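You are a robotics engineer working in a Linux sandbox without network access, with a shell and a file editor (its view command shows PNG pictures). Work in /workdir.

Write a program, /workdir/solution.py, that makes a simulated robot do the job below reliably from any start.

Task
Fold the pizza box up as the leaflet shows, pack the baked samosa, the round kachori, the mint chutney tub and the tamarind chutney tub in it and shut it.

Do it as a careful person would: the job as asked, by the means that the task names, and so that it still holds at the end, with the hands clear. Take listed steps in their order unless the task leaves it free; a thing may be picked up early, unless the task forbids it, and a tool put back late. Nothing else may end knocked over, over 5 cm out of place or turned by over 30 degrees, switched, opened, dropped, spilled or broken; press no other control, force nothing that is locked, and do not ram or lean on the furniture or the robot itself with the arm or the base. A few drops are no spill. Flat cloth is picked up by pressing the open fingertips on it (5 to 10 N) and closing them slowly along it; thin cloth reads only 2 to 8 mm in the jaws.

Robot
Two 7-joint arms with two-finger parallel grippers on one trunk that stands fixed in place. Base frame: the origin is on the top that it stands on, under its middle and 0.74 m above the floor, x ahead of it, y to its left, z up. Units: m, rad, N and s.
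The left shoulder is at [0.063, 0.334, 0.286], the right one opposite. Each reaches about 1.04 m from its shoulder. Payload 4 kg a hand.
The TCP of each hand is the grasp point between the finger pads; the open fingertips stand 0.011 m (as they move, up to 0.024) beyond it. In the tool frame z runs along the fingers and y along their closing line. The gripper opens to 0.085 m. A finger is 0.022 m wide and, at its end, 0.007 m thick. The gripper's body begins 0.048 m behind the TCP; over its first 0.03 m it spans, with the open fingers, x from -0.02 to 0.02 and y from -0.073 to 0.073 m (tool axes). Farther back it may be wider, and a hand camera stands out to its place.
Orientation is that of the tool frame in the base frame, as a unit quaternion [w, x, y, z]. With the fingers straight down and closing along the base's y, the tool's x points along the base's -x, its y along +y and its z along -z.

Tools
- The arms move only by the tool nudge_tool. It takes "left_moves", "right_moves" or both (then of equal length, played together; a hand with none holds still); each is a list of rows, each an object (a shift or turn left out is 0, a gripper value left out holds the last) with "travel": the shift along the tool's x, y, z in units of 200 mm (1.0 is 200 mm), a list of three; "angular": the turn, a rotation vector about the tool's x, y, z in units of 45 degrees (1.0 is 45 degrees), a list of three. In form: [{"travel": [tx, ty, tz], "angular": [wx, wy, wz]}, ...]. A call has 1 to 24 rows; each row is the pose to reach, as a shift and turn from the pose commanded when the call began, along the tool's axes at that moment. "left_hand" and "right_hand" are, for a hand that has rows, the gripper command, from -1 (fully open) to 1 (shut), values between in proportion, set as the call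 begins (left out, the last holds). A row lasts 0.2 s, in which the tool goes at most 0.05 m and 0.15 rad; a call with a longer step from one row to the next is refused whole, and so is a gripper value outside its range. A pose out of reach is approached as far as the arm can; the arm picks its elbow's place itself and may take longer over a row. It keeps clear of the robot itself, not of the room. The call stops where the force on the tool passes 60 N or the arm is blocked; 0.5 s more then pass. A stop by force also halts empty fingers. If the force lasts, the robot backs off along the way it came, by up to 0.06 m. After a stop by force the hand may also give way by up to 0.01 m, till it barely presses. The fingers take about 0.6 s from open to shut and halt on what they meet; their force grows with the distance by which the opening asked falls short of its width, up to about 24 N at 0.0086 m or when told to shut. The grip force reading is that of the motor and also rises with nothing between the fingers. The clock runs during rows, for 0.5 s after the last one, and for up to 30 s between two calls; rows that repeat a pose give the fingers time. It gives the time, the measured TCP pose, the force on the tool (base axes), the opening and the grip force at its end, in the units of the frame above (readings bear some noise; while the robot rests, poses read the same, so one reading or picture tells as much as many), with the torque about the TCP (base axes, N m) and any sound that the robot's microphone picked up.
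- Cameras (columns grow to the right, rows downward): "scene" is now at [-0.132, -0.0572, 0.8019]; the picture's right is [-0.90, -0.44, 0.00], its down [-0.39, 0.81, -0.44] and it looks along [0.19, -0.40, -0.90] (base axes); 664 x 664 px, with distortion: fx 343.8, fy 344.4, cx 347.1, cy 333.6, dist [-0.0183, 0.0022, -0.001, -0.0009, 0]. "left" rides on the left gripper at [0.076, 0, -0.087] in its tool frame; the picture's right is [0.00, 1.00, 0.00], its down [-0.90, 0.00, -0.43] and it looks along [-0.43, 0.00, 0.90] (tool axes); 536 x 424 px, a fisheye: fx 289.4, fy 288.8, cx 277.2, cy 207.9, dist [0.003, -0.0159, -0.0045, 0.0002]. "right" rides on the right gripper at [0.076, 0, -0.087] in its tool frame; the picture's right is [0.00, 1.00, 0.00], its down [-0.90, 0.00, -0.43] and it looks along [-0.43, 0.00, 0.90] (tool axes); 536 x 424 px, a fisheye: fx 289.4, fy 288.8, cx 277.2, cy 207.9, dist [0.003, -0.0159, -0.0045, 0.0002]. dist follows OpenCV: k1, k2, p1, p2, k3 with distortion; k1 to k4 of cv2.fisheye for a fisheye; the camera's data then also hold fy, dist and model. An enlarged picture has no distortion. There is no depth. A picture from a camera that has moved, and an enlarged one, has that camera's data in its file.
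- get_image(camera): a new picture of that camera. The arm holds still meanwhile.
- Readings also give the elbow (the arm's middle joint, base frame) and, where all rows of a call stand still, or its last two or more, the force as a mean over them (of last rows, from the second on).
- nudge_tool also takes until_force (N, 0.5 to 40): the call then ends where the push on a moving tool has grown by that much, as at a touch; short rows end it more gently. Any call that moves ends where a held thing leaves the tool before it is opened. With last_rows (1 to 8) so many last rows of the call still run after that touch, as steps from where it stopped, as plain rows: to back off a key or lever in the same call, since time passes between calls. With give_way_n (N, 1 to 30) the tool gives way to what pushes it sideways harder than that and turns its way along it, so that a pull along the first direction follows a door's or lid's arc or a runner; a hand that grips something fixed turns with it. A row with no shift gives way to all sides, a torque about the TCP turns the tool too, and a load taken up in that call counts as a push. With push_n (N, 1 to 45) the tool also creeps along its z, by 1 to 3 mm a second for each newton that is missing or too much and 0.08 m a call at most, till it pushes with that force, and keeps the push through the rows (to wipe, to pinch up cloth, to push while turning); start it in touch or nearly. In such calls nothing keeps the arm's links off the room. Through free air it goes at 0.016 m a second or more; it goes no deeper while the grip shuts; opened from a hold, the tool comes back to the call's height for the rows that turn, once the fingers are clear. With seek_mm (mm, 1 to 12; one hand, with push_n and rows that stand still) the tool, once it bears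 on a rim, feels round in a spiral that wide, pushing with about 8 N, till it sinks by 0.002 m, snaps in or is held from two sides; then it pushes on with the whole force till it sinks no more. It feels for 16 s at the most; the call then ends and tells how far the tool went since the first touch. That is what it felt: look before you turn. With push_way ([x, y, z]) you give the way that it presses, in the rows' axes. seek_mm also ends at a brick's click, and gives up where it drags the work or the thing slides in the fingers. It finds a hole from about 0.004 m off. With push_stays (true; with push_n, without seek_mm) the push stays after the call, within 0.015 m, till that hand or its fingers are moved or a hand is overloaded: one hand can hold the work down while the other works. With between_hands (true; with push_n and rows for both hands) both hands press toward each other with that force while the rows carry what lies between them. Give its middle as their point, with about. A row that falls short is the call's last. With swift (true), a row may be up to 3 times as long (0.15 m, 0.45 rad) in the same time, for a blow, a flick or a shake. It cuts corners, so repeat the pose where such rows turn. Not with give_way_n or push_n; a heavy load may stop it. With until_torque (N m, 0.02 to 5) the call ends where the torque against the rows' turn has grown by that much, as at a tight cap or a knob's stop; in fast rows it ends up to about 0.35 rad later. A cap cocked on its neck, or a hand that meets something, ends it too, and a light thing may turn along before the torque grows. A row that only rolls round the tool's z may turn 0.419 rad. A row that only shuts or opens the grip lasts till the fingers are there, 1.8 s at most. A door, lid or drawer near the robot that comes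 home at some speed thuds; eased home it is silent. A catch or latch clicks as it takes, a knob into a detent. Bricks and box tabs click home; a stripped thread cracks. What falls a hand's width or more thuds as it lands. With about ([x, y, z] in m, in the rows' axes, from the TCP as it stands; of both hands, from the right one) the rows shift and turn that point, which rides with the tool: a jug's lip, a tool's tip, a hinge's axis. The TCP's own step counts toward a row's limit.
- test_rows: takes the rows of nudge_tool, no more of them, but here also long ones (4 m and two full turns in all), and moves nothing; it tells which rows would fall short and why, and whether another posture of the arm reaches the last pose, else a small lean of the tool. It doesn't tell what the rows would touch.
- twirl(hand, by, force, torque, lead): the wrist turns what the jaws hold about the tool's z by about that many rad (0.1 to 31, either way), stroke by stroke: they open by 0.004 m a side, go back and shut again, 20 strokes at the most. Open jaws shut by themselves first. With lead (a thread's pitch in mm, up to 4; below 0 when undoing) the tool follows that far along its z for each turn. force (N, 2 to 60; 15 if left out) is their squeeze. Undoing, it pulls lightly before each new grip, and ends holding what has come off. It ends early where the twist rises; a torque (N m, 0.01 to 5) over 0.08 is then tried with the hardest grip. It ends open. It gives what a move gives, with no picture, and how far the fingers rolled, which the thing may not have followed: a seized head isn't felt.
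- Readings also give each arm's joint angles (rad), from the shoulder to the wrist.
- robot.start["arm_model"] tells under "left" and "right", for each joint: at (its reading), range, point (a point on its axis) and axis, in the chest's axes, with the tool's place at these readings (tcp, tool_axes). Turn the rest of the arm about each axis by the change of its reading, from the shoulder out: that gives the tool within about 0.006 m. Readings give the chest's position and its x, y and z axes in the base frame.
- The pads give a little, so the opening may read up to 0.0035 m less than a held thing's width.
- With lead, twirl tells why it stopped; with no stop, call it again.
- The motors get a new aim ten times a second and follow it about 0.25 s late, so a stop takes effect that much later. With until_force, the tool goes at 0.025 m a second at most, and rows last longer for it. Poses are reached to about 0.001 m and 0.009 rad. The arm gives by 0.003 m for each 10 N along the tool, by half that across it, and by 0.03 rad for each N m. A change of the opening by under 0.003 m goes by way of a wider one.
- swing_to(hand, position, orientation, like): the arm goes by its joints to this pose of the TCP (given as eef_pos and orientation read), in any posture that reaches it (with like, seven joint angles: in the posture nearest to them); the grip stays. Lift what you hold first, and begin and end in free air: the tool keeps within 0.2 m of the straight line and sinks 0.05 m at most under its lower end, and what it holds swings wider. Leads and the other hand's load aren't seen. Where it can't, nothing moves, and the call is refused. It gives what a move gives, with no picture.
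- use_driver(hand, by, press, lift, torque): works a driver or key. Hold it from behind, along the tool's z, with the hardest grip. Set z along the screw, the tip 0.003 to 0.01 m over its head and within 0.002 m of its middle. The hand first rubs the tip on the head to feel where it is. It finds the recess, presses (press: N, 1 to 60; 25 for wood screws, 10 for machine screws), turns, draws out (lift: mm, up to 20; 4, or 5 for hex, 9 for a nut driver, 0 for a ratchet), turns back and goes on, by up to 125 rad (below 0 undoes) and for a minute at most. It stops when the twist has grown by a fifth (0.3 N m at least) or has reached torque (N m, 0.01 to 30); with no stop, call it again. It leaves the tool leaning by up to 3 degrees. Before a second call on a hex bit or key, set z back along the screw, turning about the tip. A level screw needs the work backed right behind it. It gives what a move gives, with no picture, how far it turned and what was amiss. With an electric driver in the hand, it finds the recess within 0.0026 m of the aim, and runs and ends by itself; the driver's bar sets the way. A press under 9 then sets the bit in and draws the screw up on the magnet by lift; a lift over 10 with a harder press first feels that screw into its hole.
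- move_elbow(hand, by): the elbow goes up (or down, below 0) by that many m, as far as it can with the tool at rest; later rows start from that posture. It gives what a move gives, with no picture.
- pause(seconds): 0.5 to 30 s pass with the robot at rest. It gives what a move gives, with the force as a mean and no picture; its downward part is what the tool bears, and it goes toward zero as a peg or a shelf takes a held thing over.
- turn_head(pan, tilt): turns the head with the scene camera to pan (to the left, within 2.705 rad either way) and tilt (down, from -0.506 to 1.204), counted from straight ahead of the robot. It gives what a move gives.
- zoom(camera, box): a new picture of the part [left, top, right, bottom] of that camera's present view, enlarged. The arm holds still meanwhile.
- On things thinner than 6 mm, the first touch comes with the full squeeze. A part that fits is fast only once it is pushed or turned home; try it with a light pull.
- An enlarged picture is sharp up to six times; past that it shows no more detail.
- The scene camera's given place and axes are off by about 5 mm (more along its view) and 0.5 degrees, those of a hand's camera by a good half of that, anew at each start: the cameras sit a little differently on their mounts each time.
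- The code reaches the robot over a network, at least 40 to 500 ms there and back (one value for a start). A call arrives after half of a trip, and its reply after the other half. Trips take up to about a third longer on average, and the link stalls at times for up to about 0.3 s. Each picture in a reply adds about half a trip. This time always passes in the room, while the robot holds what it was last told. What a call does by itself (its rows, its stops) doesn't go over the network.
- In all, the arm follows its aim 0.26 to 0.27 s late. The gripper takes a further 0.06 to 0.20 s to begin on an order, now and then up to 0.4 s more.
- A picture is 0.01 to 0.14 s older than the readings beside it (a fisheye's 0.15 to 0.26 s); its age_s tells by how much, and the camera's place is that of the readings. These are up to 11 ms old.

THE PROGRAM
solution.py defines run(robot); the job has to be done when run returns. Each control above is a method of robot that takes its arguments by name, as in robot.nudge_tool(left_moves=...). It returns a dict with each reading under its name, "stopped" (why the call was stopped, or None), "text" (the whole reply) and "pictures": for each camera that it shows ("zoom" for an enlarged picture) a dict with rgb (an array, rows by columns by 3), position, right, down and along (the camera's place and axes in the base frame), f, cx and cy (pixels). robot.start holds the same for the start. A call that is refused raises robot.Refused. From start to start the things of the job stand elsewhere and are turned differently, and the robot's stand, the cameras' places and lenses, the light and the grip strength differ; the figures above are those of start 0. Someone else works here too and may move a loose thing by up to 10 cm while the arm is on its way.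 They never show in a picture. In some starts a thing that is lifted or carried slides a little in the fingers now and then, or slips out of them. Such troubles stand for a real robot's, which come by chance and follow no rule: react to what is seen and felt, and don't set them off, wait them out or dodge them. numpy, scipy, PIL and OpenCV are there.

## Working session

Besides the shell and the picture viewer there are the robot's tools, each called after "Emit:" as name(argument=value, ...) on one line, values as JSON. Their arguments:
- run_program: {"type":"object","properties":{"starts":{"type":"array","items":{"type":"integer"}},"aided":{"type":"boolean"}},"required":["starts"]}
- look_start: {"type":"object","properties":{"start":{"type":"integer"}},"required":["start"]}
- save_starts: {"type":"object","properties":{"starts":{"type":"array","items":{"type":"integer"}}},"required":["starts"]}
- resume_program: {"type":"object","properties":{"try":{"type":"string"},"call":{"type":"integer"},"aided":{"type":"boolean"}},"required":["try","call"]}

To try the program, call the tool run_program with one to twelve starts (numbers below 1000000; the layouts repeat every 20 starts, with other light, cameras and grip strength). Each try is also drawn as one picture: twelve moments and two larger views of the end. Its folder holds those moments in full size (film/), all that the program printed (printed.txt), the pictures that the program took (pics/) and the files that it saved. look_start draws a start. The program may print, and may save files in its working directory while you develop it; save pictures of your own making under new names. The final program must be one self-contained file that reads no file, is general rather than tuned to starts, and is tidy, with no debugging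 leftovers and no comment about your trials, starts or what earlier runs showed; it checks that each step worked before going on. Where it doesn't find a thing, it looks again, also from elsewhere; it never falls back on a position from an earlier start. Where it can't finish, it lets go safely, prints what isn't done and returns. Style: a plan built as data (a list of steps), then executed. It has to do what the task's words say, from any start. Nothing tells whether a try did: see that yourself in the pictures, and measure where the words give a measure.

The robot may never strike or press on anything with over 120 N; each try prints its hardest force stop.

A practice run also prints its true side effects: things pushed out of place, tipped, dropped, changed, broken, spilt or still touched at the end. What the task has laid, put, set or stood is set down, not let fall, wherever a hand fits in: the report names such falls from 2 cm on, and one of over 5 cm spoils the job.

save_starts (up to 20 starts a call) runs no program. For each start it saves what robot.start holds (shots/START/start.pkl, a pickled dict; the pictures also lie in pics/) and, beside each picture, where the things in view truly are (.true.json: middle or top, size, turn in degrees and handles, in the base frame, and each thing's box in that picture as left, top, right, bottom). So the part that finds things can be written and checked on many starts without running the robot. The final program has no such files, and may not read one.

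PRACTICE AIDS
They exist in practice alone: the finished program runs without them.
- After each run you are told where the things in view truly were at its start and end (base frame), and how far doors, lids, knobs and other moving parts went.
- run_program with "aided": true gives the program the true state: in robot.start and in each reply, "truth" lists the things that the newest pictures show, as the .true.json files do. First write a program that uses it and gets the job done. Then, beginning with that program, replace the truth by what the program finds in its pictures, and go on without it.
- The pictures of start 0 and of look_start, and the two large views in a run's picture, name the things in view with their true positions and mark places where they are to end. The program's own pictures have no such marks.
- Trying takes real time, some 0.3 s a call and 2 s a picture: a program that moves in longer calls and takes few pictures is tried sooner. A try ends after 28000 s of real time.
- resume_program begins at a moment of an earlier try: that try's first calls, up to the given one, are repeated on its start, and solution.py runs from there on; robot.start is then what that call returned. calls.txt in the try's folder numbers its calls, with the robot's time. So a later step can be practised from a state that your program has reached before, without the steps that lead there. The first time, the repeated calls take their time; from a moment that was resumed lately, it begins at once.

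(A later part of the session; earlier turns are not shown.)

Emit:
run_program(starts=[3,23,43,0,1,2,5,6,11,14,17,18], aided=true)

```text
start 3: the program crashed; ended at 204 s after 115 calls; force stops 0; side effects: none; picture: runs/035_start3/film.png
truly, at the start (base frame, m): pizza box middle [0.246, -0.214, 0.002], turned -4.0 degrees; baked samosa middle [0.037, 0.167, 0.013], turned -169.0 degrees; pizza box inside top [0.246, -0.212, 0.003], turned -4.0 degrees; round kachori middle [0.287, 0.276, 0.014], turned 102.0 degrees; mint chutney tub middle [0.167, 0.204, 0.016], turned -11.0 degrees; tamarind chutney tub middle [0.356, 0.193, 0.016], turned -114.0 degrees; pizza box right lid wing middle [0.369, 0.021, 0.002], turned to 0.0 degrees (shut 90.0, open 0.0); pizza box right back ear middle [0.371, -0.1, 0.002], turned to 0.0 degrees (shut 90.0, open 0.0); pizza box lid middle [0.262, 0.025, 0.002], turned to 0.0 degrees (shut 90.0, open 0.0); pizza box back wall middle [0.254, -0.092, 0.002], turned to -0.0 degrees (shut 90.0, open 0.0); pizza box lid flap middle [0.27, 0.137, 0.002], turned to 0.0 degrees (shut 90.0, open 0.0); pizza box right side middle [0.363, -0.222, 0.002], turned to 0.0 degrees (shut 90.0, open 0.0); pizza box left lid wing middle [0.156, 0.036, 0.002], turned to 0.0 degrees (shut 90.0, open 0.0); pizza box left back ear middle [0.137, -0.084, 0.002], turned to 0.0 degrees (shut 90.0, open 0.0); pink cone lid middle [0.295, 0.425, 0.01], turned 90.0 degrees; brown cone lid middle [0.295, 0.515, 0.01], turned 90.0 degrees
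truly, at the end (base frame, m): pizza box middle [0.347, -0.237, 0.002], turned 0.0 degrees; baked samosa middle [0.037, 0.167, 0.013], turned -169.0 degrees; pizza box inside top [0.347, -0.235, 0.003], turned 0.0 degrees; round kachori middle [0.287, 0.276, 0.014], turned 102.0 degrees; mint chutney tub middle [0.167, 0.204, 0.016], turned -11.0 degrees; tamarind chutney tub middle [0.356, 0.193, 0.016], turned -114.0 degrees; pizza box front wall middle [0.347, -0.359, 0.002], turned to 0.1 degrees (shut 90.0, open 0.0); pizza box wall top middle [0.346, -0.388, 0.002], turned to 0.0 degrees (shut 90.0, open 0.0); pizza box left side middle [0.257, -0.237, 0.027], turned to 94.4 degrees (shut 90.0, open 0.0); pizza box right side middle [0.44, -0.237, 0.027], turned to 87.3 degrees (shut 90.0, open 0.0); pizza box left front ear middle [0.237, -0.351, 0.028], turned to -42.2 degrees (shut 90.0, open 0.0); pizza box right front ear middle [0.46, -0.351, 0.026], turned to -44.7 degrees (shut 90.0, open 0.0); pizza box inner wall middle [0.346, -0.416, 0.002], turned to 0.0 degrees (shut 90.0, open 0.0); pizza box right back ear middle [0.412, -0.14, 0.028], turned to 81.4 degrees (shut 90.0, open 0.0); pizza box back wall middle [0.347, -0.115, 0.002], turned to 0.0 degrees (shut 90.0, open 0.0); pizza box left back ear middle [0.239, -0.122, 0.028], turned to -40.5 degrees (shut 90.0, open 0.0)
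truly, parts that move: pizza box right lid wing turns from 90 (shut) to 0 (open) degrees: 0 at the start, 0 to 0 on the way, 0 at the end; pizza box right back ear turns from 90 (shut) to 0 (open) degrees: 0 at the start, -78.9 to 159.2 on the way, 81.4 at the end; pizza box lid turns from 90 (shut) to 0 (open) degrees: 0 at the start, 0 to 0 on the way, 0 at the end; pizza box back wall turns from 90 (shut) to 0 (open) degrees: -0 at the start, -0 to 0.2 on the way, 0 at the end; pizza box lid flap turns from 90 (shut) to 0 (open) degrees: 0 at the start, 0 to 0 on the way, 0 at the end; pizza box right side turns from 90 (shut) to 0 (open) degrees: 0 at the start, 0 to 161.7 on the way, 87.3 at the end; pizza box left lid wing turns from 90 (shut) to 0 (open) degrees: 0 at the start, 0 to 0 on the way, 0 at the end; pizza box left back ear turns from 90 (shut) to 0 (open) degrees: 0 at the start, -72.3 to 0.5 on the way, -40.5 at the end
7  0.1 -0.4] H 0.3 w 0.0 
resync left [-0.005  -0.0014 -0.0029]
-- fold_side right side
resync left [0.0049 0.0019 0.0022]
  team ('right', (0, 0, 0, 1)) holder [-0.035 -0.01   0.007] [-0.24  0.43  0.87] cpu 0.8
73s caught: rs=2 | off [0. 0.] 0.0 tilt 0 F [17.5  0.3 -0.5] H 44.7 w 0.0 0.0497 0.0117 -0.0045 
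76s scrubbed: rs=11 | off [-1.  0.] 0.0 tilt 0 F [ 0.6 -0.1 -0.1] H 44.3 w 0.0 
79s lifted: rs=66 | off [-1.  0.] 0.0 tilt 0 F [ 3.2 -0.4 -2.1] H 44.6 w 0.0 
92s pressed: rs=162 rfe=-79 rbe=-79 | off [-1.  0.] 0.0 tilt 0 F [ 9.9 -3.4 28.5] H 43.3 w 0.0 
95s released: rs=96 rfe=-45 rbe=-45 | off [-1.  0.] 0.0 tilt 0 F [-0.4  1.  -0.2] H 44.4 w 0.0 
-- fold_side left side
  team ('right', (-0.03, 24, 0, 1)) holder [ 0.002 -0.006  0.009] [0.52 0.32 0.79] cpu 2.7
120s caught: rs=96 rfe=-45 rbe=-45 | off [ 2. -1.] 0.0 tilt 0 F [-17.9   0.6   5.1] H 46.3 w 0.0 0.0482 0.0075 -0.0045 
123s scrubbed: rs=96 rfe=-45 rbe=-45 ls=8 | off [ 3. -1.] 0.0 tilt 0 F [ 0.1 -0.3  5.7] H 46.1 w 0.0 
126s lifted: rs=96 rfe=-45 rbe=-45 ls=63 | off [ 3. -1.] 0.0 tilt 0 F [-6.4 -0.7  2.8] H 45.0 w 0.0 
136s pressed: rs=96 rfe=-45 rbe=-45 ls=160 lfe=-75 lbe=-72 | off [ 3. -1.] 0.0 tilt 0 F [-12.6  -0.9  11.3] H 46.0 w 0.0 
139s released: rs=96 rfe=-45 rbe=-45 ls=95 lfe=-42 lbe=-41 | off [ 3. -1.] 0.0 tilt 0 F [ 1.  -0.3 -1.1] H 45.4 w 0.0 
-- carry_box
164s carried: rs=91 rfe=-45 rbe=-45 ls=94 lfe=-42 lbe=-40 | off [3. 0.] 0.0 tilt 0 F [-0.1  0.  -0.2] H -0.5 w 0.0401 
-- fold_ear right back ear
  team ('left', ((30, 0), 1)) holder [-0.001 -0.07   0.005] [-0.01  0.25  0.97] cpu 3.6
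191s swept: rs=87 rfe=-45 rbe=159 ls=94 lfe=-42 lbe=-40 | off [0. 0.] 0.0 tilt 0 F [ 0.3  1.7 -0.6] H 39.8 w 0.0002 
194s released: rs=87 rfe=-45 rbe=81 ls=94 lfe=-42 lbe=-40 | off [0. 0.] 0.0 tilt 0 F [-1.1 -0.8 -1. ] H 38.4 w 0.0002 
FAILED the left hand did not arrive: out of reach
Traceback (most recent call last):
  File "solution.py", line 1174, in run
    job.let_go()
    ~~~~~~~~~~^^
  File "solution.py", line 566, in let_go
    self.rig.go(hand, self.way_off, stride=0.04)
    ~~~~~~~~~~~^^^^^^^^^^^^^^^^^^^^^^^^^^^^^^^^^
  File "solution.py", line 284, in go
    raise Failed(f"the {hand} hand did not arrive: {stopped}")
<run_path>.Failed: the right hand did not arrive: out of reach

start 23: the program ran to its end; ended at 155 s after 88 calls; force stops 0; side effects: none; picture: runs/035_start23/film.png
truly, at the start (base frame, m): pizza box middle [0.246, -0.214, 0.002], turned -4.0 degrees; baked samosa middle [0.037, 0.167, 0.013], turned -169.0 degrees; pizza box inside top [0.246, -0.212, 0.003], turned -4.0 degrees; round kachori middle [0.287, 0.276, 0.014], turned 102.0 degrees; mint chutney tub middle [0.167, 0.204, 0.016], turned -11.0 degrees; tamarind chutney tub middle [0.356, 0.193, 0.016], turned -114.0 degrees; pizza box right back ear middle [0.371, -0.1, 0.002], turned to 0.0 degrees (shut 90.0, open 0.0); pizza box right lid wing middle [0.369, 0.021, 0.002], turned to 0.0 degrees (shut 90.0, open 0.0); pizza box right side middle [0.363, -0.222, 0.002], turned to 0.0 degrees (shut 90.0, open 0.0); pizza box back wall middle [0.254, -0.092, 0.002], turned to -0.0 degrees (shut 90.0, open 0.0); pizza box lid middle [0.262, 0.025, 0.002], turned to 0.0 degrees (shut 90.0, open 0.0); pink cone lid middle [0.295, 0.425, 0.01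], turned 90.0 degrees; pizza box lid flap middle [0.27, 0.137, 0.002], turned to 0.0 degrees (shut 90.0, open 0.0); pizza box right front ear middle [0.354, -0.344, 0.002], turned to -0.0 degrees (shut 90.0, open 0.0); brown cone lid middle [0.295, 0.515, 0.01], turned 90.0 degrees; rose kulfi cone middle [0.19, 0.34, 0.056], turned 90.0 degrees
truly, at the end (base frame, m): pizza box middle [0.304, -0.231, 0.002], turned 0.0 degrees; baked samosa middle [0.037, 0.167, 0.013], turned -169.0 degrees; pizza box inside top [0.304, -0.23, 0.003], turned 0.0 degrees; round kachori middle [0.287, 0.276, 0.014], turned 102.0 degrees; mint chutney tub middle [0.167, 0.204, 0.016], turned -11.0 degrees; tamarind chutney tub middle [0.356, 0.193, 0.016], turned -114.0 degrees; pizza box right side middle [0.393, -0.232, 0.027], turned to 94.3 degrees (shut 90.0, open 0.0); pizza box left side middle [0.214, -0.231, 0.027], turned to 94.5 degrees (shut 90.0, open 0.0); pizza box back wall middle [0.304, -0.109, 0.002], turned to 0.2 degrees (shut 90.0, open 0.0); pizza box front wall middle [0.303, -0.354, 0.002], turned to 0.0 degrees (shut 90.0, open 0.0); pizza box right back ear middle [0.413, -0.117, 0.028], turned to -42.0 degrees (shut 90.0, open 0.0); pizza box right front ear middle [0.412, -0.347, 0.028], turned to -42.0 degrees (shut 90.0, open 0.0); pizza box left back ear middle [0.196, -0.116, 0.028], turned to -40.2 degrees (shut 90.0, open 0.0); pizza box left front ear middle [0.194, -0.346, 0.029], turned to -41.9 degrees (shut 90.0, open 0.0); pizza box wall top middle [0.303, -0.382, 0.002], turned to -0.0 degrees (shut 90.0, open 0.0); pizza box inner wall middle [0.302, -0.411, 0.002], turned to -0.0 degrees (shut 90.0, open 0.0)
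truly, parts that move: pizza box right back ear turns from 90 (shut) to 0 (open) degrees: 0 at the start, -75 to 0.2 on the way, -42 at the end; pizza box right lid wing turns from 90 (shut) to 0 (open) degrees: 0 at the start, 0 to 0 on the way, 0 at the end; pizza box right side turns from 90 (shut) to 0 (open) degrees: 0 at the start, 0 to 159.9 on the way, 94.3 at the end; pizza box back wall turns from 90 (shut) to 0 (open) degrees: -0 at the start, -0 to 0.3 on the way, 0.2 at the end; pizza box lid turns from 90 (shut) to 0 (open) degrees: 0 at the start, 0 to 0 on the way, 0 at the end; pizza box lid flap turns from 90 (shut) to 0 (open) degrees: 0 at the start, 0 to 0 on the way, 0 at the end; pizza box right front ear turns from 90 (shut) to 0 (open) degrees: -0 at the start, -75.1 to -0 on the way, -42 at the end; pizza box left lid wing turns from 90 (shut) to 0 (open) degrees: 0 at the start, 0 to 0 on the way, 0 at the end
-- drag
48s pressed:  | off [ 0. -0.] 0.0 tilt 0 F [-0.5  3.4  7.9] H 0.1 w 0.0002 
51s dragged:  | off [ 54.9148 -11.1966] 4.0 tilt 0 F [-2.5 -0.1  8.2] H -0.4 w 0.0002 
53s off:  | off [-47.4436   4.702 ] 4.0 tilt 0 F [ 0.6 -0.1 -0.2] H 0.4 w 0.0002 
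-- fold_side right side
  team ('right', (0, 0, 0, 1)) holder [-0.035 -0.01   0.008] [-0.24  0.43  0.87] cpu 0.8
76s caught: rs=3 | off [ 0. -1.] 0.0 tilt 0 F [16.8 -1.6 -0.6] H 42.4 w 0.0 0.0501 0.0123 -0.0045 
79s scrubbed: rs=11 | off [ 0. -1.] 0.0 tilt 0 F [ 0.2 -0.6  0.5] H 42.1 w 0.0 
82s lifted: rs=67 | off [ 0. -1.] 0.0 tilt 0 F [ 3.8  0.1 -2. ] H 41.8 w 0.0 
92s pressed: rs=160 rfe=-75 rbe=-75 | off [ 0. -1.] 0.0 tilt 0 F [10.5  0.5  9. ] H 41.6 w 0.0 
96s released: rs=94 rfe=-42 rbe=-42 | off [ 0. -1.] 0.0 tilt 0 F [-0.4  0.3  0.6] H 42.4 w 0.0 
-- fold_side left side
  team ('right', (-0.03, 24, 0, 1)) holder [ 0.003 -0.005  0.007] [0.39 0.25 0.89] cpu 1.2
122s caught: rs=94 rfe=-42 rbe=-42 | off [ 2. -2.] 0.0 tilt 0 F [-19.2   1.6   8.8] H 45.9 w 0.0 0.0483 0.0076 -0.0045 
126s scrubbed: rs=94 rfe=-42 rbe=-42 ls=9 | off [ 4. -2.] 0.0 tilt 0 F [ 0.8 -0.9  4.4] H 44.3 w 0.0 
128s lifted: rs=94 rfe=-42 rbe=-42 ls=62 | off [ 4. -2.] 0.0 tilt 0 F [-7.7 -1.1  2.2] H 44.2 w 0.0 
138s pressed: rs=94 rfe=-42 rbe=-42 ls=160 lfe=-75 lbe=-72 | off [ 5. -2.] 0.0 tilt 0 F [-11.6   0.   11.2] H 44.5 w 0.0 
142s released: rs=94 rfe=-42 rbe=-42 ls=94 lfe=-42 lbe=-40 | off [ 5. -2.] 0.0 tilt 0 F [ 0.1 -0.6 -0.7] H 44.6 w 0.0 
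-- carry_box
FAILED the right hand did not arrive: out of reach
155s end: rs=94 rfe=-42 rbe=-42 ls=94 lfe=-42 lbe=-40 | off [ 4. -2.] 0.0 tilt 0 F [ 0.4 -0.4 -0.3] H 0.6 w 0.0

start 43: the program ran to its end; ended at 124 s after 75 calls; force stops 1, the hardest at 60 N; side effects: none; picture: runs/035_start43/film.png
truly, at the start (base frame, m): pizza box middle [0.246, -0.214, 0.002], turned -4.0 degrees; baked samosa middle [0.037, 0.167, 0.013], turned -169.0 degrees; pizza box inside top [0.246, -0.212, 0.003], turned -4.0 degrees; round kachori middle [0.287, 0.276, 0.014], turned 102.0 degrees; mint chutney tub middle [0.167, 0.204, 0.016], turned -11.0 degrees; tamarind chutney tub middle [0.356, 0.193, 0.016], turned -114.0 degrees; pizza box right back ear middle [0.371, -0.1, 0.002], turned to 0.0 degrees (shut 90.0, open 0.0); pizza box right lid wing middle [0.369, 0.021, 0.002], turned to 0.0 degrees (shut 90.0, open 0.0); pizza box right side middle [0.363, -0.222, 0.002], turned to 0.0 degrees (shut 90.0, open 0.0); brown cone lid middle [0.295, 0.515, 0.01], turned 90.0 degrees; pink cone lid middle [0.295, 0.425, 0.01], turned 90.0 degrees; pizza box back wall middle [0.254, -0.092, 0.002], turned to -0.0 degrees (shut 90.0, open 0.0); pizza box lid middle [0.262, 0.025, 0.002], turned to 0.0 degrees (shut 90.0, open 0.0); chocolate kulfi cone middle [0.19, 0.47, 0.056], turned 90.0 degrees; pistachio kulfi cone middle [0.19, 0.535, 0.056], turned 90.0 degrees; mango kulfi cone middle [0.19, 0.405, 0.056], turned 90.0 degrees
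truly, at the end (base frame, m): pizza box middle [0.311, -0.232, 0.002], turned 0.0 degrees; baked samosa middle [0.037, 0.167, 0.013], turned -169.0 degrees; pizza box inside top [0.311, -0.23, 0.003], turned 0.0 degrees; round kachori middle [0.287, 0.276, 0.014], turned 102.0 degrees; mint chutney tub middle [0.167, 0.204, 0.016], turned -11.0 degrees; tamarind chutney tub middle [0.356, 0.193, 0.016], turned -114.0 degrees; pizza box left side middle [0.194, -0.233, 0.002], turned to 0.0 degrees (shut 90.0, open 0.0); pizza box left back ear middle [0.193, -0.111, 0.002], turned to 0.7 degrees (shut 90.0, open 0.0); pizza box right side middle [0.4, -0.231, 0.027], turned to 95.9 degrees (shut 90.0, open 0.0); pizza box left front ear middle [0.195, -0.355, 0.002], turned to 0.0 degrees (shut 90.0, open 0.0); pizza box back wall middle [0.31, -0.11, 0.002], turned to 0.0 degrees (shut 90.0, open 0.0); pizza box right back ear middle [0.419, -0.118, 0.029], turned to -44.8 degrees (shut 90.0, open 0.0); pizza box front wall middle [0.312, -0.354, 0.002], turned to 0.2 degrees (shut 90.0, open 0.0); pizza box right front ear middle [0.422, -0.345, 0.029], turned to -44.8 degrees (shut 90.0, open 0.0); pizza box wall top middle [0.312, -0.383, 0.002], turned to -0.0 degrees (shut 90.0, open 0.0); pizza box left lid wing middle [0.202, 0.01, 0.002], turned to 0.0 degrees (shut 90.0, open 0.0)
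truly, parts that move: pizza box right back ear turns from 90 (shut) to 0 (open) degrees: 0 at the start, -78.9 to 0.2 on the way, -44.8 at the end; pizza box right lid wing turns from 90 (shut) to 0 (open) degrees: 0 at the start, 0 to 0 on the way, 0 at the end; pizza box right side turns from 90 (shut) to 0 (open) degrees: 0 at the start, 0 to 161.6 on the way, 95.9 at the end; pizza box back wall turns from 90 (shut) to 0 (open) degrees: -0 at the start, -0 to 0.2 on the way, 0 at the end; pizza box lid turns from 90 (shut) to 0 (open) degrees: 0 at the start, 0 to 0 on the way, -0 at the end; pizza box lid flap turns from 90 (shut) to 0 (open) degrees: 0 at the start, 0 to 0 on the way, 0 at the end; pizza box right front ear turns from 90 (shut) to 0 (open) degrees: -0 at the start, -78.9 to -0 on the way, -44.8 at the end; pizza box left lid wing turns from 90 (shut) to 0 (open) degrees: 0 at the start, 0 to 0 on the way, 0 at the end
-- drag
46s pressed:  | off [ 0. -0.] 0.0 tilt 0 F [-0.9  1.7  6.1] H -0.1 w 0.0001 
49s dragged:  | off [ 62.0373 -12.7034] 5.0 tilt 0 F [-3.   2.1  8.3] H -0.3 w 0.0001 
50s off:  | off [-39.3235   3.2649] 5.0 tilt 0 F [ 0.2 -0.5 -0.7] H -0.2 w 0.0001 
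-- fold_side right side
  team ('right', (0, 0, 0, 1)) holder [-0.035 -0.01   0.008] [-0.24  0.43  0.87] cpu 0.7
71s caught: rs=3 | off [-0.0175 -0.9998] -0.0 tilt 0 F [16.9  0.   0.5] H 41.4 w 0.0 0.0501 0.0128 -0.0045 
75s scrubbed: rs=11 | off [-0.0175 -0.9998] -0.0 tilt 0 F [-0.3  0.4  0.7] H 42.0 w 0.0 
77s lifted: rs=67 | off [-0.0175 -0.9998] -0.0 tilt 0 F [ 3.2  0.1 -0.9] H 41.0 w 0.0 
90s pressed: rs=162 rfe=-79 rbe=-79 | off [-0.0175 -0.9998] -0.0 tilt 0 F [10.2 -3.2 25.4] H 41.4 w 0.0 
94s released: rs=96 rfe=-45 rbe=-45 | off [-0.0175 -0.9998] -0.0 tilt 0 F [ 0.4  0.8 -0.3] H 41.6 w 0.0 
-- fold_side left side
  team ('right', (-0.03, 24, 0, 1)) holder [ 0.002 -0.005  0.009] [0.52 0.32 0.79] cpu 3.0
FAILED the right hand did not arrive: stopped in row 4 (left hand): the force on the tool passed its limit at 60 N (the readings are from after the stop); the commanded pose is now the measured one
124s end: rs=96 rfe=-45 rbe=-45 | off [ 2.9821 -1.0522] -1.0 tilt 0 F [ 0.1 -0.2 -0.5] H -0.7 w 0.0

start 0: the program ran to its end; ended at 30 s after 24 calls; force stops 0; side effects: none; picture: runs/035_start0/film.png
truly, at the start (base frame, m): pizza box middle [0.184, -0.682, 0.002], turned -174.0 degrees; baked samosa middle [0.186, -0.438, 0.013], turned 79.0 degrees; pizza box inside top [0.184, -0.684, 0.003], turned -174.0 degrees; round kachori middle [0.326, -0.357, 0.014], turned 140.0 degrees; mint chutney tub middle [0.261, -0.263, 0.016], turned -21.0 degrees; tamarind chutney tub middle [0.237, -0.346, 0.016], turned 64.0 degrees; pizza box left front ear middle [0.288, -0.549, 0.002], turned to -0.0 degrees (shut 90.0, open 0.0); pizza box left side middle [0.301, -0.671, 0.002], turned to 0.0 degrees (shut 90.0, open 0.0); pizza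 box left back ear middle [0.313, -0.792, 0.002], turned to 0.0 degrees (shut 90.0, open 0.0); pink cone lid middle [0.295, -0.075, 0.01], turned 90.0 degrees; brown cone lid middle [0.295, 0.015, 0.01], turned 90.0 degrees; pizza box front wall middle [0.172, -0.561, 0.002], turned to -0.0 degrees (shut 90.0, open 0.0); pizza box wall top middle [0.169, -0.532, 0.002], turned to -0.0 degrees (shut 90.0, open 0.0); pizza box inner wall middle [0.166, -0.504, 0.002], turned to 0.0 degrees (shut 90.0, open 0.0); chocolate kulfi cone middle [0.19, -0.03, 0.056], turned 90.0 degrees; mango kulfi cone middle [0.19, -0.095, 0.056], turned 90.0 degrees
truly, at the end (base frame, m): pizza box middle [0.184, -0.682, 0.002], turned -174.0 degrees; baked samosa middle [0.186, -0.438, 0.013], turned 79.0 degrees; pizza box inside top [0.184, -0.684, 0.003], turned -174.0 degrees; round kachori middle [0.326, -0.357, 0.014], turned 140.0 degrees; mint chutney tub middle [0.261, -0.263, 0.016], turned -21.0 degrees; tamarind chutney tub middle [0.237, -0.346, 0.016], turned 64.0 degrees; bamboo stick middle [0.189, 0.431, 0.076], turned 90.0 degrees; bamboo stick middle [0.189, 0.463, 0.076], turned 90.0 degrees; bamboo stick middle [0.189, 0.495, 0.076], turned 90.0 degrees; freezer stand middle [0.22, 0.276, 0.036], turned 90.0 degrees; rose kulfi cone middle [0.19, -0.16, 0.056], turned 90.0 degrees; stick holder middle [0.19, 0.52, 0.018], turned 90.0 degrees; pizza box left front ear middle [0.288, -0.549, 0.002], turned to -0.0 degrees (shut 90.0, open 0.0); mango kulfi cone middle [0.19, -0.095, 0.056], turned 90.0 degrees; pizza box inner wall middle [0.166, -0.504, 0.002], turned to 0.0 degrees (shut 90.0, open 0.0); pizza box wall top middle [0.169, -0.532, 0.002], turned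 to -0.0 degrees (shut 90.0, open 0.0)
truly, parts that move: pizza box left front ear turns from 90 (shut) to 0 (open) degrees: -0 at the start, -0 to -0 on the way, -0 at the end; pizza box left side turns from 90 (shut) to 0 (open) degrees: 0 at the start, 0 to 0 on the way, 0 at the end; pizza box left back ear turns from 90 (shut) to 0 (open) degrees: 0 at the start, 0 to 0 on the way, 0 at the end; pizza box front wall turns from 90 (shut) to 0 (open) degrees: -0 at the start, -0 to -0 on the way, -0 at the end; pizza box wall top turns from 90 (shut) to 0 (open) degrees: -0 at the start, -0 to -0 on the way, -0 at the end; pizza box inner wall turns from 90 (shut) to 0 (open) degrees: 0 at the start, 0 to 0 on the way, 0 at the end; pizza box left lid wing turns from 90 (shut) to 0 (open) degrees: 0 at the start, 0 to 0 on the way, 0 at the end; pizza box lid turns from 90 (shut) to 0 (open) degrees: 0 at the start, 0 to 0 on the way, 0 at the end

start 1: the program ran to its end; ended at 41 s after 24 calls; force stops 0; side effects: none; picture: runs/035_start1/film.png
truly, at the start (base frame, m): pizza box middle [0.2, -0.533, 0.002], turned -168.0 degrees; baked samosa middle [0.17, -0.098, 0.013], turned 115.0 degrees; pizza box inside top [0.2, -0.534, 0.003], turned -168.0 degrees; round kachori middle [0.019, -0.104, 0.014], turned -154.0 degrees; mint chutney tub middle [0.116, -0.201, 0.016], turned -94.0 degrees; tamarind chutney tub middle [0.283, -0.161, 0.016], turned -174.0 degrees; rose kulfi cone middle [0.19, 0.04, 0.056], turned 90.0 degrees; mango kulfi cone middle [0.19, 0.105, 0.056], turned 90.0 degrees; pizza box left side middle [0.314, -0.509, 0.002], turned to 0.0 degrees (shut 90.0, open 0.0); pizza box left back ear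 middle [0.339, -0.628, 0.002], turned to 0.0 degrees (shut 90.0, open 0.0); pink cone lid middle [0.295, 0.125, 0.01], turned 90.0 degrees; chocolate kulfi cone middle [0.19, 0.17, 0.056], turned 90.0 degrees; pizza box left front ear middle [0.29, -0.389, 0.002], turned to -0.0 degrees (shut 90.0, open 0.0); pizza box back wall middle [0.224, -0.652, 0.002], turned to -0.0 degrees (shut 90.0, open 0.0); pizza box left lid wing middle [0.353, -0.749, 0.002], turned to 0.0 degrees (shut 90.0, open 0.0); brown cone lid middle [0.295, 0.215, 0.01], turned 90.0 degrees
truly, at the end (base frame, m): pizza box middle [0.2, -0.533, 0.002], turned -168.0 degrees; baked samosa middle [0.17, -0.098, 0.013], turned 115.0 degrees; pizza box inside top [0.2, -0.534, 0.003], turned -168.0 degrees; round kachori middle [0.019, -0.104, 0.014], turned -154.0 degrees; mint chutney tub middle [0.116, -0.201, 0.016], turned -94.0 degrees; tamarind chutney tub middle [0.283, -0.161, 0.016], turned -174.0 degrees; jamun kulfi cone middle [0.19, 0.3, 0.056], turned 90.0 degrees; freezer stand middle [0.22, 0.476, 0.036], turned 90.0 degrees; pizza box left front ear middle [0.29, -0.389, 0.002], turned to -0.0 degrees (shut 90.0, open 0.0); pistachio kulfi cone middle [0.19, 0.235, 0.056], turned 90.0 degrees; pizza box left side middle [0.314, -0.509, 0.002], turned to 0.0 degrees (shut 90.0, open 0.0); pizza box wall top middle [0.169, -0.384, 0.002], turned to -0.0 degrees (shut 90.0, open 0.0); pizza box inner wall middle [0.164, -0.357, 0.002], turned to 0.0 degrees (shut 90.0, open 0.0); pizza box front wall middle [0.175, -0.413, 0.002], turned to -0.0 degrees (shut 90.0, open 0.0); bamboo stick middle [0.189, 0.631, 0.076], turned 90.0 degrees; brown cone lid middle [0.295, 0.215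, 0.01], turned 90.0 degrees
truly, parts that move: pizza box left side turns from 90 (shut) to 0 (open) degrees: 0 at the start, 0 to 0 on the way, 0 at the end; pizza box left back ear turns from 90 (shut) to 0 (open) degrees: 0 at the start, 0 to 0 on the way, 0 at the end; pizza box left front ear turns from 90 (shut) to 0 (open) degrees: -0 at the start, -0 to -0 on the way, -0 at the end; pizza box back wall turns from 90 (shut) to 0 (open) degrees: -0 at the start, -0 to -0 on the way, -0 at the end; pizza box left lid wing turns from 90 (shut) to 0 (open) degrees: 0 at the start, 0 to 0 on the way, 0 at the end; pizza box front wall turns from 90 (shut) to 0 (open) degrees: -0 at the start, -0 to -0 on the way, -0 at the end; pizza box lid flap turns from 90 (shut) to 0 (open) degrees: 0 at the start, 0 to 0 on the way, 0 at the end; pizza box lid turns from 90 (shut) to 0 (open) degrees: 0 at the start, 0 to 0 on the way, 0 at the end

start 2: the program ran to its end; ended at 29 s after 24 calls; force stops 0; side effects: none; picture: runs/035_start2/film.png
truly, at the start (base frame, m): pizza box middle [0.243, -0.358, 0.002], turned 167.0 degrees; baked samosa middle [0.271, 0.038, 0.013], turned 5.0 degrees; pizza box inside top [0.243, -0.36, 0.003], turned 167.0 degrees; round kachori middle [0.348, 0.154, 0.014], turned -44.0 degrees; mint chutney tub middle [0.146, 0.121, 0.016], turned 84.0 degrees; tamarind chutney tub middle [0.184, -0.106, 0.016], turned 110.0 degrees; pizza box inner wall middle [0.283, -0.183, 0.002], turned to 0.0 degrees (shut 90.0, open 0.0); pizza box left back ear middle [0.331, -0.503, 0.002], turned to 0.0 degrees (shut 90.0, open 0.0); pizza box wall top middle [0.277, -0.211, 0.002], turned to -0.0 degrees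 (shut 90.0, open 0.0); pizza box left side middle [0.358, -0.384, 0.002], turned to 0.0 degrees (shut 90.0, open 0.0); pizza box left lid wing middle [0.294, -0.619, 0.002], turned to 0.0 degrees (shut 90.0, open 0.0); rose kulfi cone middle [0.19, 0.24, 0.056], turned 90.0 degrees; pizza box front wall middle [0.27, -0.239, 0.002], turned to -0.0 degrees (shut 90.0, open 0.0); pizza box left front ear middle [0.384, -0.265, 0.002], turned to -0.0 degrees (shut 90.0, open 0.0); pizza box back wall middle [0.216, -0.478, 0.002], turned to -0.0 degrees (shut 90.0, open 0.0); pizza box lid middle [0.191, -0.592, 0.002], turned to 0.0 degrees (shut 90.0, open 0.0)
truly, at the end (base frame, m): pizza box middle [0.243, -0.358, 0.002], turned 167.0 degrees; baked samosa middle [0.271, 0.038, 0.013], turned 5.0 degrees; pizza box inside top [0.243, -0.36, 0.003], turned 167.0 degrees; round kachori middle [0.348, 0.154, 0.014], turned -44.0 degrees; mint chutney tub middle [0.146, 0.121, 0.016], turned 84.0 degrees; tamarind chutney tub middle [0.184, -0.106, 0.016], turned 110.0 degrees; chocolate kulfi cone middle [0.19, 0.37, 0.056], turned 90.0 degrees; pistachio kulfi cone middle [0.19, 0.435, 0.056], turned 90.0 degrees; mango kulfi cone middle [0.19, 0.305, 0.056], turned 90.0 degrees; jamun kulfi cone middle [0.19, 0.5, 0.056], turned 90.0 degrees; brown cone lid middle [0.295, 0.415, 0.01], turned 90.0 degrees; pink cone lid middle [0.295, 0.325, 0.01], turned 90.0 degrees; pizza box left side middle [0.358, -0.384, 0.002], turned to 0.0 degrees (shut 90.0, open 0.0); rose kulfi cone middle [0.19, 0.24, 0.056], turned 90.0 degrees; cone holder middle [0.19, 0.37, 0.026], turned 90.0 degrees; pizza box left front ear middle [0.384, -0.265, 0.002], turned to -0.0 degrees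 (shut 90.0, open 0.0)
truly, parts that move: pizza box inner wall turns from 90 (shut) to 0 (open) degrees: 0 at the start, 0 to 0 on the way, 0 at the end; pizza box left back ear turns from 90 (shut) to 0 (open) degrees: 0 at the start, 0 to 0 on the way, 0 at the end; pizza box wall top turns from 90 (shut) to 0 (open) degrees: -0 at the start, -0 to -0 on the way, -0 at the end; pizza box left side turns from 90 (shut) to 0 (open) degrees: 0 at the start, 0 to 0 on the way, 0 at the end; pizza box left lid wing turns from 90 (shut) to 0 (open) degrees: 0 at the start, 0 to 0 on the way, 0 at the end; pizza box front wall turns from 90 (shut) to 0 (open) degrees: -0 at the start, -0 to -0 on the way, -0 at the end; pizza box left front ear turns from 90 (shut) to 0 (open) degrees: -0 at the start, -0 to -0 on the way, -0 at the end; pizza box back wall turns from 90 (shut) to 0 (open) degrees: -0 at the start, -0 to -0 on the way, -0 at the end

start 5: the program ran to its end; ended at 34 s after 24 calls; force stops 0; side effects: none; picture: runs/035_start5/film.png
truly, at the start (base frame, m): pizza box middle [0.202, -0.785, 0.002], turned 162.0 degrees; baked samosa middle [0.197, -0.498, 0.013], turned 30.0 degrees; pizza box inside top [0.202, -0.786, 0.003], turned 162.0 degrees; round kachori middle [0.29, -0.45, 0.014], turned -104.0 degrees; mint chutney tub middle [0.193, -0.337, 0.016], turned -132.0 degrees; tamarind chutney tub middle [0.303, -0.327, 0.016], turned -55.0 degrees; box leaflet middle [-0.063, -0.661, 0.133], turned 84.0 degrees; pizza box right side middle [0.091, -0.749, 0.002], turned to 0.0 degrees (shut 90.0, open 0.0); pizza box right back ear middle [0.054, -0.865, 0.002], turned to 0.0 degrees (shut 90.0, open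 0.0); pizza box back wall middle [0.165, -0.901, 0.002], turned to -0.0 degrees (shut 90.0, open 0.0); pizza box right front ear middle [0.128, -0.633, 0.002], turned to -0.0 degrees (shut 90.0, open 0.0); pizza box right lid wing middle [0.027, -0.984, 0.002], turned to 0.0 degrees (shut 90.0, open 0.0); pizza box front wall middle [0.24, -0.668, 0.002], turned to -0.0 degrees (shut 90.0, open 0.0); pizza box lid middle [0.13, -1.013, 0.002], turned to 0.0 degrees (shut 90.0, open 0.0); pizza box wall top middle [0.248, -0.641, 0.002], turned to -0.0 degrees (shut 90.0, open 0.0); pink cone lid middle [0.295, -0.075, 0.01], turned 90.0 degrees
truly, at the end (base frame, m): pizza box middle [0.202, -0.785, 0.002], turned 162.0 degrees; baked samosa middle [0.197, -0.498, 0.013], turned 30.0 degrees; pizza box inside top [0.202, -0.786, 0.003], turned 162.0 degrees; round kachori middle [0.29, -0.45, 0.014], turned -104.0 degrees; mint chutney tub middle [0.193, -0.337, 0.016], turned -132.0 degrees; tamarind chutney tub middle [0.303, -0.327, 0.016], turned -55.0 degrees; bamboo stick middle [0.189, 0.431, 0.076], turned 90.0 degrees; bamboo stick middle [0.189, 0.463, 0.076], turned 90.0 degrees; bamboo stick middle [0.189, 0.495, 0.076], turned 90.0 degrees; freezer stand middle [0.22, 0.276, 0.036], turned 90.0 degrees; rose kulfi cone middle [0.19, -0.16, 0.056], turned 90.0 degrees; stick holder middle [0.19, 0.52, 0.018], turned 90.0 degrees; mango kulfi cone middle [0.19, -0.095, 0.056], turned 90.0 degrees; jamun kulfi cone middle [0.19, 0.1, 0.056], turned 90.0 degrees; pink cone lid middle [0.295, -0.075, 0.01], turned 90.0 degrees; pizza box inner wall middle [0.257, -0.614, 0.002], turned to 0.0 degrees (shut 90.0, open 0.0)
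truly, parts that move: pizza box right side turns from 90 (shut) to 0 (open) degrees: 0 at the start, 0 to 0 on the way, 0 at the end; pizza box right back ear turns from 90 (shut) to 0 (open) degrees: 0 at the start, 0 to 0 on the way, 0 at the end; pizza box back wall turns from 90 (shut) to 0 (open) degrees: -0 at the start, -0 to -0 on the way, -0 at the end; pizza box right front ear turns from 90 (shut) to 0 (open) degrees: -0 at the start, -0 to -0 on the way, -0 at the end; pizza box right lid wing turns from 90 (shut) to 0 (open) degrees: 0 at the start, 0 to 0 on the way, 0 at the end; pizza box front wall turns from 90 (shut) to 0 (open) degrees: -0 at the start, -0 to -0 on the way, -0 at the end; pizza box lid turns from 90 (shut) to 0 (open) degrees: 0 at the start, 0 to 0 on the way, 0 at the end; pizza box wall top turns from 90 (shut) to 0 (open) degrees: -0 at the start, -0 to -0 on the way, -0 at the end

start 6: the program ran to its end; ended at 31 s after 20 calls; force stops 0; side effects: none; picture: runs/035_start6/film.png
truly, at the start (base frame, m): pizza box middle [0.229, -0.205, 0.002], turned 40.0 degrees; baked samosa middle [0.391, -0.587, 0.013], turned 84.0 degrees; pizza box inside top [0.227, -0.204, 0.003], turned 40.0 degrees; round kachori middle [0.312, -0.436, 0.014], turned -15.0 degrees; mint chutney tub middle [0.189, -0.515, 0.016], turned 85.0 degrees; tamarind chutney tub middle [0.439, -0.362, 0.016], turned 166.0 degrees; box leaflet middle [0.391, -0.011, 0.133], turned -50.0 degrees; rose kulfi cone middle [0.53, -0.587, 0.056], turned -45.0 degrees; pizza box right side middle [0.318, -0.129, 0.002], turned to 0.0 degrees (shut 90.0, open 0.0); pizza box right back ear middle [0.239, -0.036, 0.002],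 turned to 0.0 degrees (shut 90.0, open 0.0); mango kulfi cone middle [0.576, -0.633, 0.056], turned -45.0 degrees; pizza box right front ear middle [0.397, -0.223, 0.002], turned to -0.0 degrees (shut 90.0, open 0.0); chocolate kulfi cone middle [0.622, -0.679, 0.056], turned -45.0 degrees; pink cone lid middle [0.516, -0.721, 0.01], turned -45.0 degrees; pizza box back wall middle [0.15, -0.112, 0.002], turned to -0.0 degrees (shut 90.0, open 0.0); pizza box right lid wing middle [0.153, 0.05, 0.002], turned to 0.0 degrees (shut 90.0, open 0.0)
truly, at the end (base frame, m): pizza box middle [0.229, -0.205, 0.002], turned 40.0 degrees; baked samosa middle [0.391, -0.587, 0.013], turned 84.0 degrees; pizza box inside top [0.227, -0.204, 0.003], turned 40.0 degrees; round kachori middle [0.312, -0.436, 0.014], turned -15.0 degrees; mint chutney tub middle [0.189, -0.515, 0.016], turned 85.0 degrees; tamarind chutney tub middle [0.439, -0.362, 0.016], turned 166.0 degrees; box leaflet middle [0.391, -0.011, 0.133], turned -50.0 degrees; pizza box inner wall middle [0.345, -0.342, 0.002], turned to 0.0 degrees (shut 90.0, open 0.0); pizza box right side middle [0.318, -0.129, 0.002], turned to 0.0 degrees (shut 90.0, open 0.0); pizza box wall top middle [0.326, -0.32, 0.002], turned to -0.0 degrees (shut 90.0, open 0.0); pizza box front wall middle [0.308, -0.298, 0.002], turned to -0.0 degrees (shut 90.0, open 0.0); pizza box right back ear middle [0.239, -0.036, 0.002], turned to 0.0 degrees (shut 90.0, open 0.0); pizza box left front ear middle [0.218, -0.374, 0.002], turned to -0.0 degrees (shut 90.0, open 0.0); pizza box right front ear middle [0.397, -0.223, 0.002], turned to -0.0 degrees (shut 90.0, open 0.0); pizza box back wall middle [0.15, -0.112, 0.002], turned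 to -0.0 degrees (shut 90.0, open 0.0); pizza box left side middle [0.139, -0.281, 0.002], turned to 0.0 degrees (shut 90.0, open 0.0)
truly, parts that move: pizza box right side turns from 90 (shut) to 0 (open) degrees: 0 at the start, 0 to 0 on the way, 0 at the end; pizza box right back ear turns from 90 (shut) to 0 (open) degrees: 0 at the start, 0 to 0 on the way, 0 at the end; pizza box right front ear turns from 90 (shut) to 0 (open) degrees: -0 at the start, -0 to -0 on the way, -0 at the end; pizza box back wall turns from 90 (shut) to 0 (open) degrees: -0 at the start, -0 to -0 on the way, -0 at the end; pizza box right lid wing turns from 90 (shut) to 0 (open) degrees: 0 at the start, 0 to 0 on the way, 0 at the end; pizza box inner wall turns from 90 (shut) to 0 (open) degrees: 0 at the start, 0 to 0 on the way, 0 at the end; pizza box front wall turns from 90 (shut) to 0 (open) degrees: -0 at the start, -0 to -0 on the way, -0 at the end; pizza box wall top turns from 90 (shut) to 0 (open) degrees: -0 at the start, -0 to -0 on the way, -0 at the end

start 11: the program ran to its end; ended at 37 s after 24 calls; force stops 0; side effects: none; picture: runs/035_start11/film.png
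truly, at the start (base frame, m): pizza box middle [0.233, 0.261, 0.002], turned 1.0 degrees; baked samosa middle [0.12, 0.08, 0.013], turned 83.0 degrees; pizza box inside top [0.233, 0.262, 0.003], turned 1.0 degrees; round kachori middle [0.149, -0.204, 0.014], turned -114.0 degrees; mint chutney tub middle [0.113, -0.043, 0.016], turned 100.0 degrees; tamarind chutney tub middle [0.203, -0.103, 0.016], turned -165.0 degrees; box leaflet middle [0.512, 0.138, 0.133], turned -90.0 degrees; pizza box right front ear middle [0.351, 0.139, 0.002], turned to -0.0 degrees (shut 90.0, open 0.0); pizza box inner wall middle [0.235, 0.081, 0.002], turned to 0.0 degrees (shut 90.0, open 0.0); pizza box right back ear middle [0.349, 0.383, 0.002], turned to 0.0 degrees (shut 90.0, open 0.0); pizza box right lid wing middle [0.338, 0.504, 0.002], turned to 0.0 degrees (shut 90.0, open 0.0); pizza box wall top middle [0.235, 0.109, 0.002], turned to 0.0 degrees (shut 90.0, open 0.0); pizza box front wall middle [0.234, 0.138, 0.002], turned to -0.0 degrees (shut 90.0, open 0.0); pizza box right side middle [0.35, 0.262, 0.002], turned to -0.0 degrees (shut 90.0, open 0.0); pizza box lid middle [0.231, 0.5, 0.002], turned to -0.0 degrees (shut 90.0, open 0.0); pizza box back wall middle [0.232, 0.383, 0.002], turned to 0.0 degrees (shut 90.0, open 0.0)
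truly, at the end (base frame, m): pizza box middle [0.233, 0.261, 0.002], turned 1.0 degrees; baked samosa middle [0.12, 0.08, 0.013], turned 83.0 degrees; pizza box inside top [0.233, 0.262, 0.003], turned 1.0 degrees; round kachori middle [0.149, -0.204, 0.014], turned -114.0 degrees; mint chutney tub middle [0.113, -0.043, 0.016], turned 100.0 degrees; tamarind chutney tub middle [0.203, -0.103, 0.016], turned -165.0 degrees; rose kulfi cone middle [0.16, -0.39, 0.056], turned -90.0 degrees; mango kulfi cone middle [0.16, -0.455, 0.056], turned -90.0 degrees; pizza box right back ear middle [0.349, 0.383, 0.002], turned to 0.0 degrees (shut 90.0, open 0.0); pizza box back wall middle [0.232, 0.383, 0.002], turned to 0.0 degrees (shut 90.0, open 0.0); pizza box right lid wing middle [0.338, 0.504, 0.002], turned to 0.0 degrees (shut 90.0, open 0.0); chocolate kulfi cone middle [0.16, -0.52, 0.056], turned -90.0 degrees; pizza box lid middle [0.231, 0.5, 0.002], turned to -0.0 degrees (shut 90.0, open 0.0); pizza box right side middle [0.35, 0.262, 0.002], turned to -0.0 degrees (shut 90.0, open 0.0); pistachio kulfi cone middle [0.16, -0.585, 0.056], turned -90.0 degrees; pizza box left back ear middle [0.115, 0.381, 0.002], turned to 0.0 degrees (shut 90.0, open 0.0)
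truly, parts that move: pizza box right front ear turns from 90 (shut) to 0 (open) degrees: -0 at the start, -0 to -0 on the way, -0 at the end; pizza box inner wall turns from 90 (shut) to 0 (open) degrees: 0 at the start, 0 to 0 on the way, 0 at the end; pizza box right back ear turns from 90 (shut) to 0 (open) degrees: 0 at the start, 0 to 0 on the way, 0 at the end; pizza box right lid wing turns from 90 (shut) to 0 (open) degrees: 0 at the start, 0 to 0 on the way, 0 at the end; pizza box wall top turns from 90 (shut) to 0 (open) degrees: 0 at the start, 0 to 0 on the way, 0 at the end; pizza box front wall turns from 90 (shut) to 0 (open) degrees: -0 at the start, -0 to -0 on the way, -0 at the end; pizza box right side turns from 90 (shut) to 0 (open) degrees: -0 at the start, -0 to -0 on the way, -0 at the end; pizza box lid turns from 90 (shut) to 0 (open) degrees: -0 at the start, -0 to -0 on the way, -0 at the end

start 14: the program ran to its end; ended at 32 s after 24 calls; force stops 0; side effects: none; picture: runs/035_start14/film.png
truly, at the start (base frame, m): pizza box middle [0.156, -0.715, 0.002], turned -174.0 degrees; baked samosa middle [0.256, -0.463, 0.013], turned -115.0 degrees; pizza box inside top [0.157, -0.717, 0.003], turned -174.0 degrees; round kachori middle [0.218, -0.263, 0.014], turned 96.0 degrees; mint chutney tub middle [0.351, -0.612, 0.016], turned 50.0 degrees; tamarind chutney tub middle [0.348, -0.452, 0.016], turned -151.0 degrees; pizza box left front ear middle [0.261, -0.582, 0.002], turned to -0.0 degrees (shut 90.0, open 0.0); pink cone lid middle [0.295, -0.075, 0.01], turned 90.0 degrees; pizza box left side middle [0.273, -0.704, 0.002], turned to 0.0 degrees (shut 90.0, open 0.0); brown cone lid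 middle [0.295, 0.015, 0.01], turned 90.0 degrees; mango kulfi cone middle [0.19, -0.095, 0.056], turned 90.0 degrees; chocolate kulfi cone middle [0.19, -0.03, 0.056], turned 90.0 degrees; rose kulfi cone middle [0.19, -0.16, 0.056], turned 90.0 degrees; pistachio kulfi cone middle [0.19, 0.035, 0.056], turned 90.0 degrees
truly, at the end (base frame, m): pizza box middle [0.156, -0.715, 0.002], turned -174.0 degrees; baked samosa middle [0.256, -0.463, 0.013], turned -115.0 degrees; pizza box inside top [0.157, -0.717, 0.003], turned -174.0 degrees; round kachori middle [0.218, -0.263, 0.014], turned 96.0 degrees; mint chutney tub middle [0.351, -0.612, 0.016], turned 50.0 degrees; tamarind chutney tub middle [0.348, -0.452, 0.016], turned -151.0 degrees; bamboo stick middle [0.189, 0.431, 0.076], turned 90.0 degrees; bamboo stick middle [0.189, 0.463, 0.076], turned 90.0 degrees; bamboo stick middle [0.189, 0.495, 0.076], turned 90.0 degrees; freezer stand middle [0.22, 0.276, 0.036], turned 90.0 degrees; rose kulfi cone middle [0.19, -0.16, 0.056], turned 90.0 degrees; stick holder middle [0.19, 0.52, 0.018], turned 90.0 degrees; mango kulfi cone middle [0.19, -0.095, 0.056], turned 90.0 degrees; pizza box left front ear middle [0.261, -0.582, 0.002], turned to -0.0 degrees (shut 90.0, open 0.0); jamun kulfi cone middle [0.19, 0.1, 0.056], turned 90.0 degrees; pizza box inner wall middle [0.139, -0.537, 0.002], turned to 0.0 degrees (shut 90.0, open 0.0)
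truly, parts that move: pizza box left front ear turns from 90 (shut) to 0 (open) degrees: -0 at the start, -0 to -0 on the way, -0 at the end; pizza box left side turns from 90 (shut) to 0 (open) degrees: 0 at the start, 0 to 0 on the way, 0 at the end; pizza box left back ear turns from 90 (shut) to 0 (open) degrees: 0 at the start, 0 to 0 on the way, 0 at the end; pizza box left lid wing turns from 90 (shut) to 0 (open) degrees: 0 at the start, 0 to 0 on the way, 0 at the end; pizza box back wall turns from 90 (shut) to 0 (open) degrees: -0 at the start, -0 to -0 on the way, -0 at the end; pizza box lid turns from 90 (shut) to 0 (open) degrees: -0 at the start, -0 to -0 on the way, -0 at the end; pizza box lid flap turns from 90 (shut) to 0 (open) degrees: 0 at the start, 0 to 0 on the way, 0 at the end; pizza box right back ear turns from 90 (shut) to 0 (open) degrees: 0 at the start, 0 to 0 on the way, 0 at the end

start 17: the program ran to its end; ended at 29 s after 24 calls; force stops 0; side effects: none; picture: runs/035_start17/film.png
truly, at the start (base frame, m): pizza box middle [0.234, -0.543, 0.002], turned -152.0 degrees; baked samosa middle [0.353, -0.339, 0.013], turned 41.0 degrees; pizza box inside top [0.235, -0.544, 0.003], turned -152.0 degrees; round kachori middle [0.279, -0.221, 0.014], turned -155.0 degrees; mint chutney tub middle [0.257, -0.132, 0.016], turned -117.0 degrees; tamarind chutney tub middle [0.08, -0.095, 0.016], turned -161.0 degrees; rose kulfi cone middle [0.19, 0.04, 0.056], turned 90.0 degrees; mango kulfi cone middle [0.19, 0.105, 0.056], turned 90.0 degrees; pizza box left side middle [0.337, -0.487, 0.002], turned to 0.0 degrees (shut 90.0, open 0.0); pink cone lid middle [0.295, 0.125, 0.01], turned 90.0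 degrees; pizza box left back ear middle [0.395, -0.595, 0.002], turned to 0.0 degrees (shut 90.0, open 0.0); pizza box left front ear middle [0.279, -0.38, 0.002], turned to -0.0 degrees (shut 90.0, open 0.0); chocolate kulfi cone middle [0.19, 0.17, 0.056], turned 90.0 degrees; pizza box back wall middle [0.292, -0.651, 0.002], turned to -0.0 degrees (shut 90.0, open 0.0); brown cone lid middle [0.295, 0.215, 0.01], turned 90.0 degrees; cone holder middle [0.19, 0.17, 0.026], turned 90.0 degrees
truly, at the end (base frame, m): pizza box middle [0.234, -0.543, 0.002], turned -152.0 degrees; baked samosa middle [0.353, -0.339, 0.013], turned 41.0 degrees; pizza box inside top [0.235, -0.544, 0.003], turned -152.0 degrees; round kachori middle [0.279, -0.221, 0.014], turned -155.0 degrees; mint chutney tub middle [0.257, -0.132, 0.016], turned -117.0 degrees; tamarind chutney tub middle [0.08, -0.095, 0.016], turned -161.0 degrees; jamun kulfi cone middle [0.19, 0.3, 0.056], turned 90.0 degrees; freezer stand middle [0.22, 0.476, 0.036], turned 90.0 degrees; pistachio kulfi cone middle [0.19, 0.235, 0.056], turned 90.0 degrees; pizza box left front ear middle [0.279, -0.38, 0.002], turned to -0.0 degrees (shut 90.0, open 0.0); pizza box left side middle [0.337, -0.487, 0.002], turned to 0.0 degrees (shut 90.0, open 0.0); bamboo stick middle [0.189, 0.631, 0.076], turned 90.0 degrees; brown cone lid middle [0.295, 0.215, 0.01], turned 90.0 degrees; chocolate kulfi cone middle [0.19, 0.17, 0.056], turned 90.0 degrees; pizza box front wall middle [0.176, -0.435, 0.002], turned to -0.0 degrees (shut 90.0, open 0.0); pizza box wall top middle [0.163, -0.41, 0.002], turned to -0.0 degrees (shut 90.0, open 0.0)
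truly, parts that move: pizza box left side turns from 90 (shut) to 0 (open) degrees: 0 at the start, 0 to 0 on the way, 0 at the end; pizza box left back ear turns from 90 (shut) to 0 (open) degrees: 0 at the start, 0 to 0 on the way, 0 at the end; pizza box left front ear turns from 90 (shut) to 0 (open) degrees: -0 at the start, -0 to -0 on the way, -0 at the end; pizza box back wall turns from 90 (shut) to 0 (open) degrees: -0 at the start, -0 to -0 on the way, -0 at the end; pizza box left lid wing turns from 90 (shut) to 0 (open) degrees: 0 at the start, 0 to 0 on the way, 0 at the end; pizza box front wall turns from 90 (shut) to 0 (open) degrees: -0 at the start, -0 to -0 on the way, -0 at the end; pizza box lid flap turns from 90 (shut) to 0 (open) degrees: 0 at the start, 0 to 0 on the way, 0 at the end; pizza box right lid wing turns from 90 (shut) to 0 (open) degrees: 0 at the start, 0 to 0 on the way, 0 at the end

start 18: the program ran to its end; ended at 30 s after 24 calls; force stops 0; side effects: none; picture: runs/035_start18/film.png
truly, at the start (base frame, m): pizza box middle [0.167, 0.166, 0.002], turned 0.0 degrees; baked samosa middle [0.147, -0.156, 0.013], turned -70.0 degrees; pizza box inside top [0.167, 0.168, 0.003], turned 0.0 degrees; round kachori middle [0.243, -0.298, 0.014], turned 97.0 degrees; mint chutney tub middle [0.029, -0.189, 0.016], turned 150.0 degrees; tamarind chutney tub middle [0.145, -0.268, 0.016], turned -35.0 degrees; pizza box right front ear middle [0.283, 0.043, 0.002], turned to -0.0 degrees (shut 90.0, open 0.0); chocolate kulfi cone middle [0.16, -0.52, 0.056], turned -90.0 degrees; mango kulfi cone middle [0.16, -0.455, 0.056], turned -90.0 degrees; pizza box right side middle [0.284, 0.166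, 0.002], turned to 0.0 degrees (shut 90.0, open 0.0); pizza box inner wall middle [0.165, -0.013, 0.002], turned to 0.0 degrees (shut 90.0, open 0.0); pistachio kulfi cone middle [0.16, -0.585, 0.056], turned -90.0 degrees; pizza box wall top middle [0.166, 0.015, 0.002], turned to -0.0 degrees (shut 90.0, open 0.0); rose kulfi cone middle [0.16, -0.39, 0.056], turned -90.0 degrees; pizza box front wall middle [0.166, 0.044, 0.002], turned to -0.0 degrees (shut 90.0, open 0.0); box leaflet middle [0.446, 0.278, 0.133], turned -100.0 degrees
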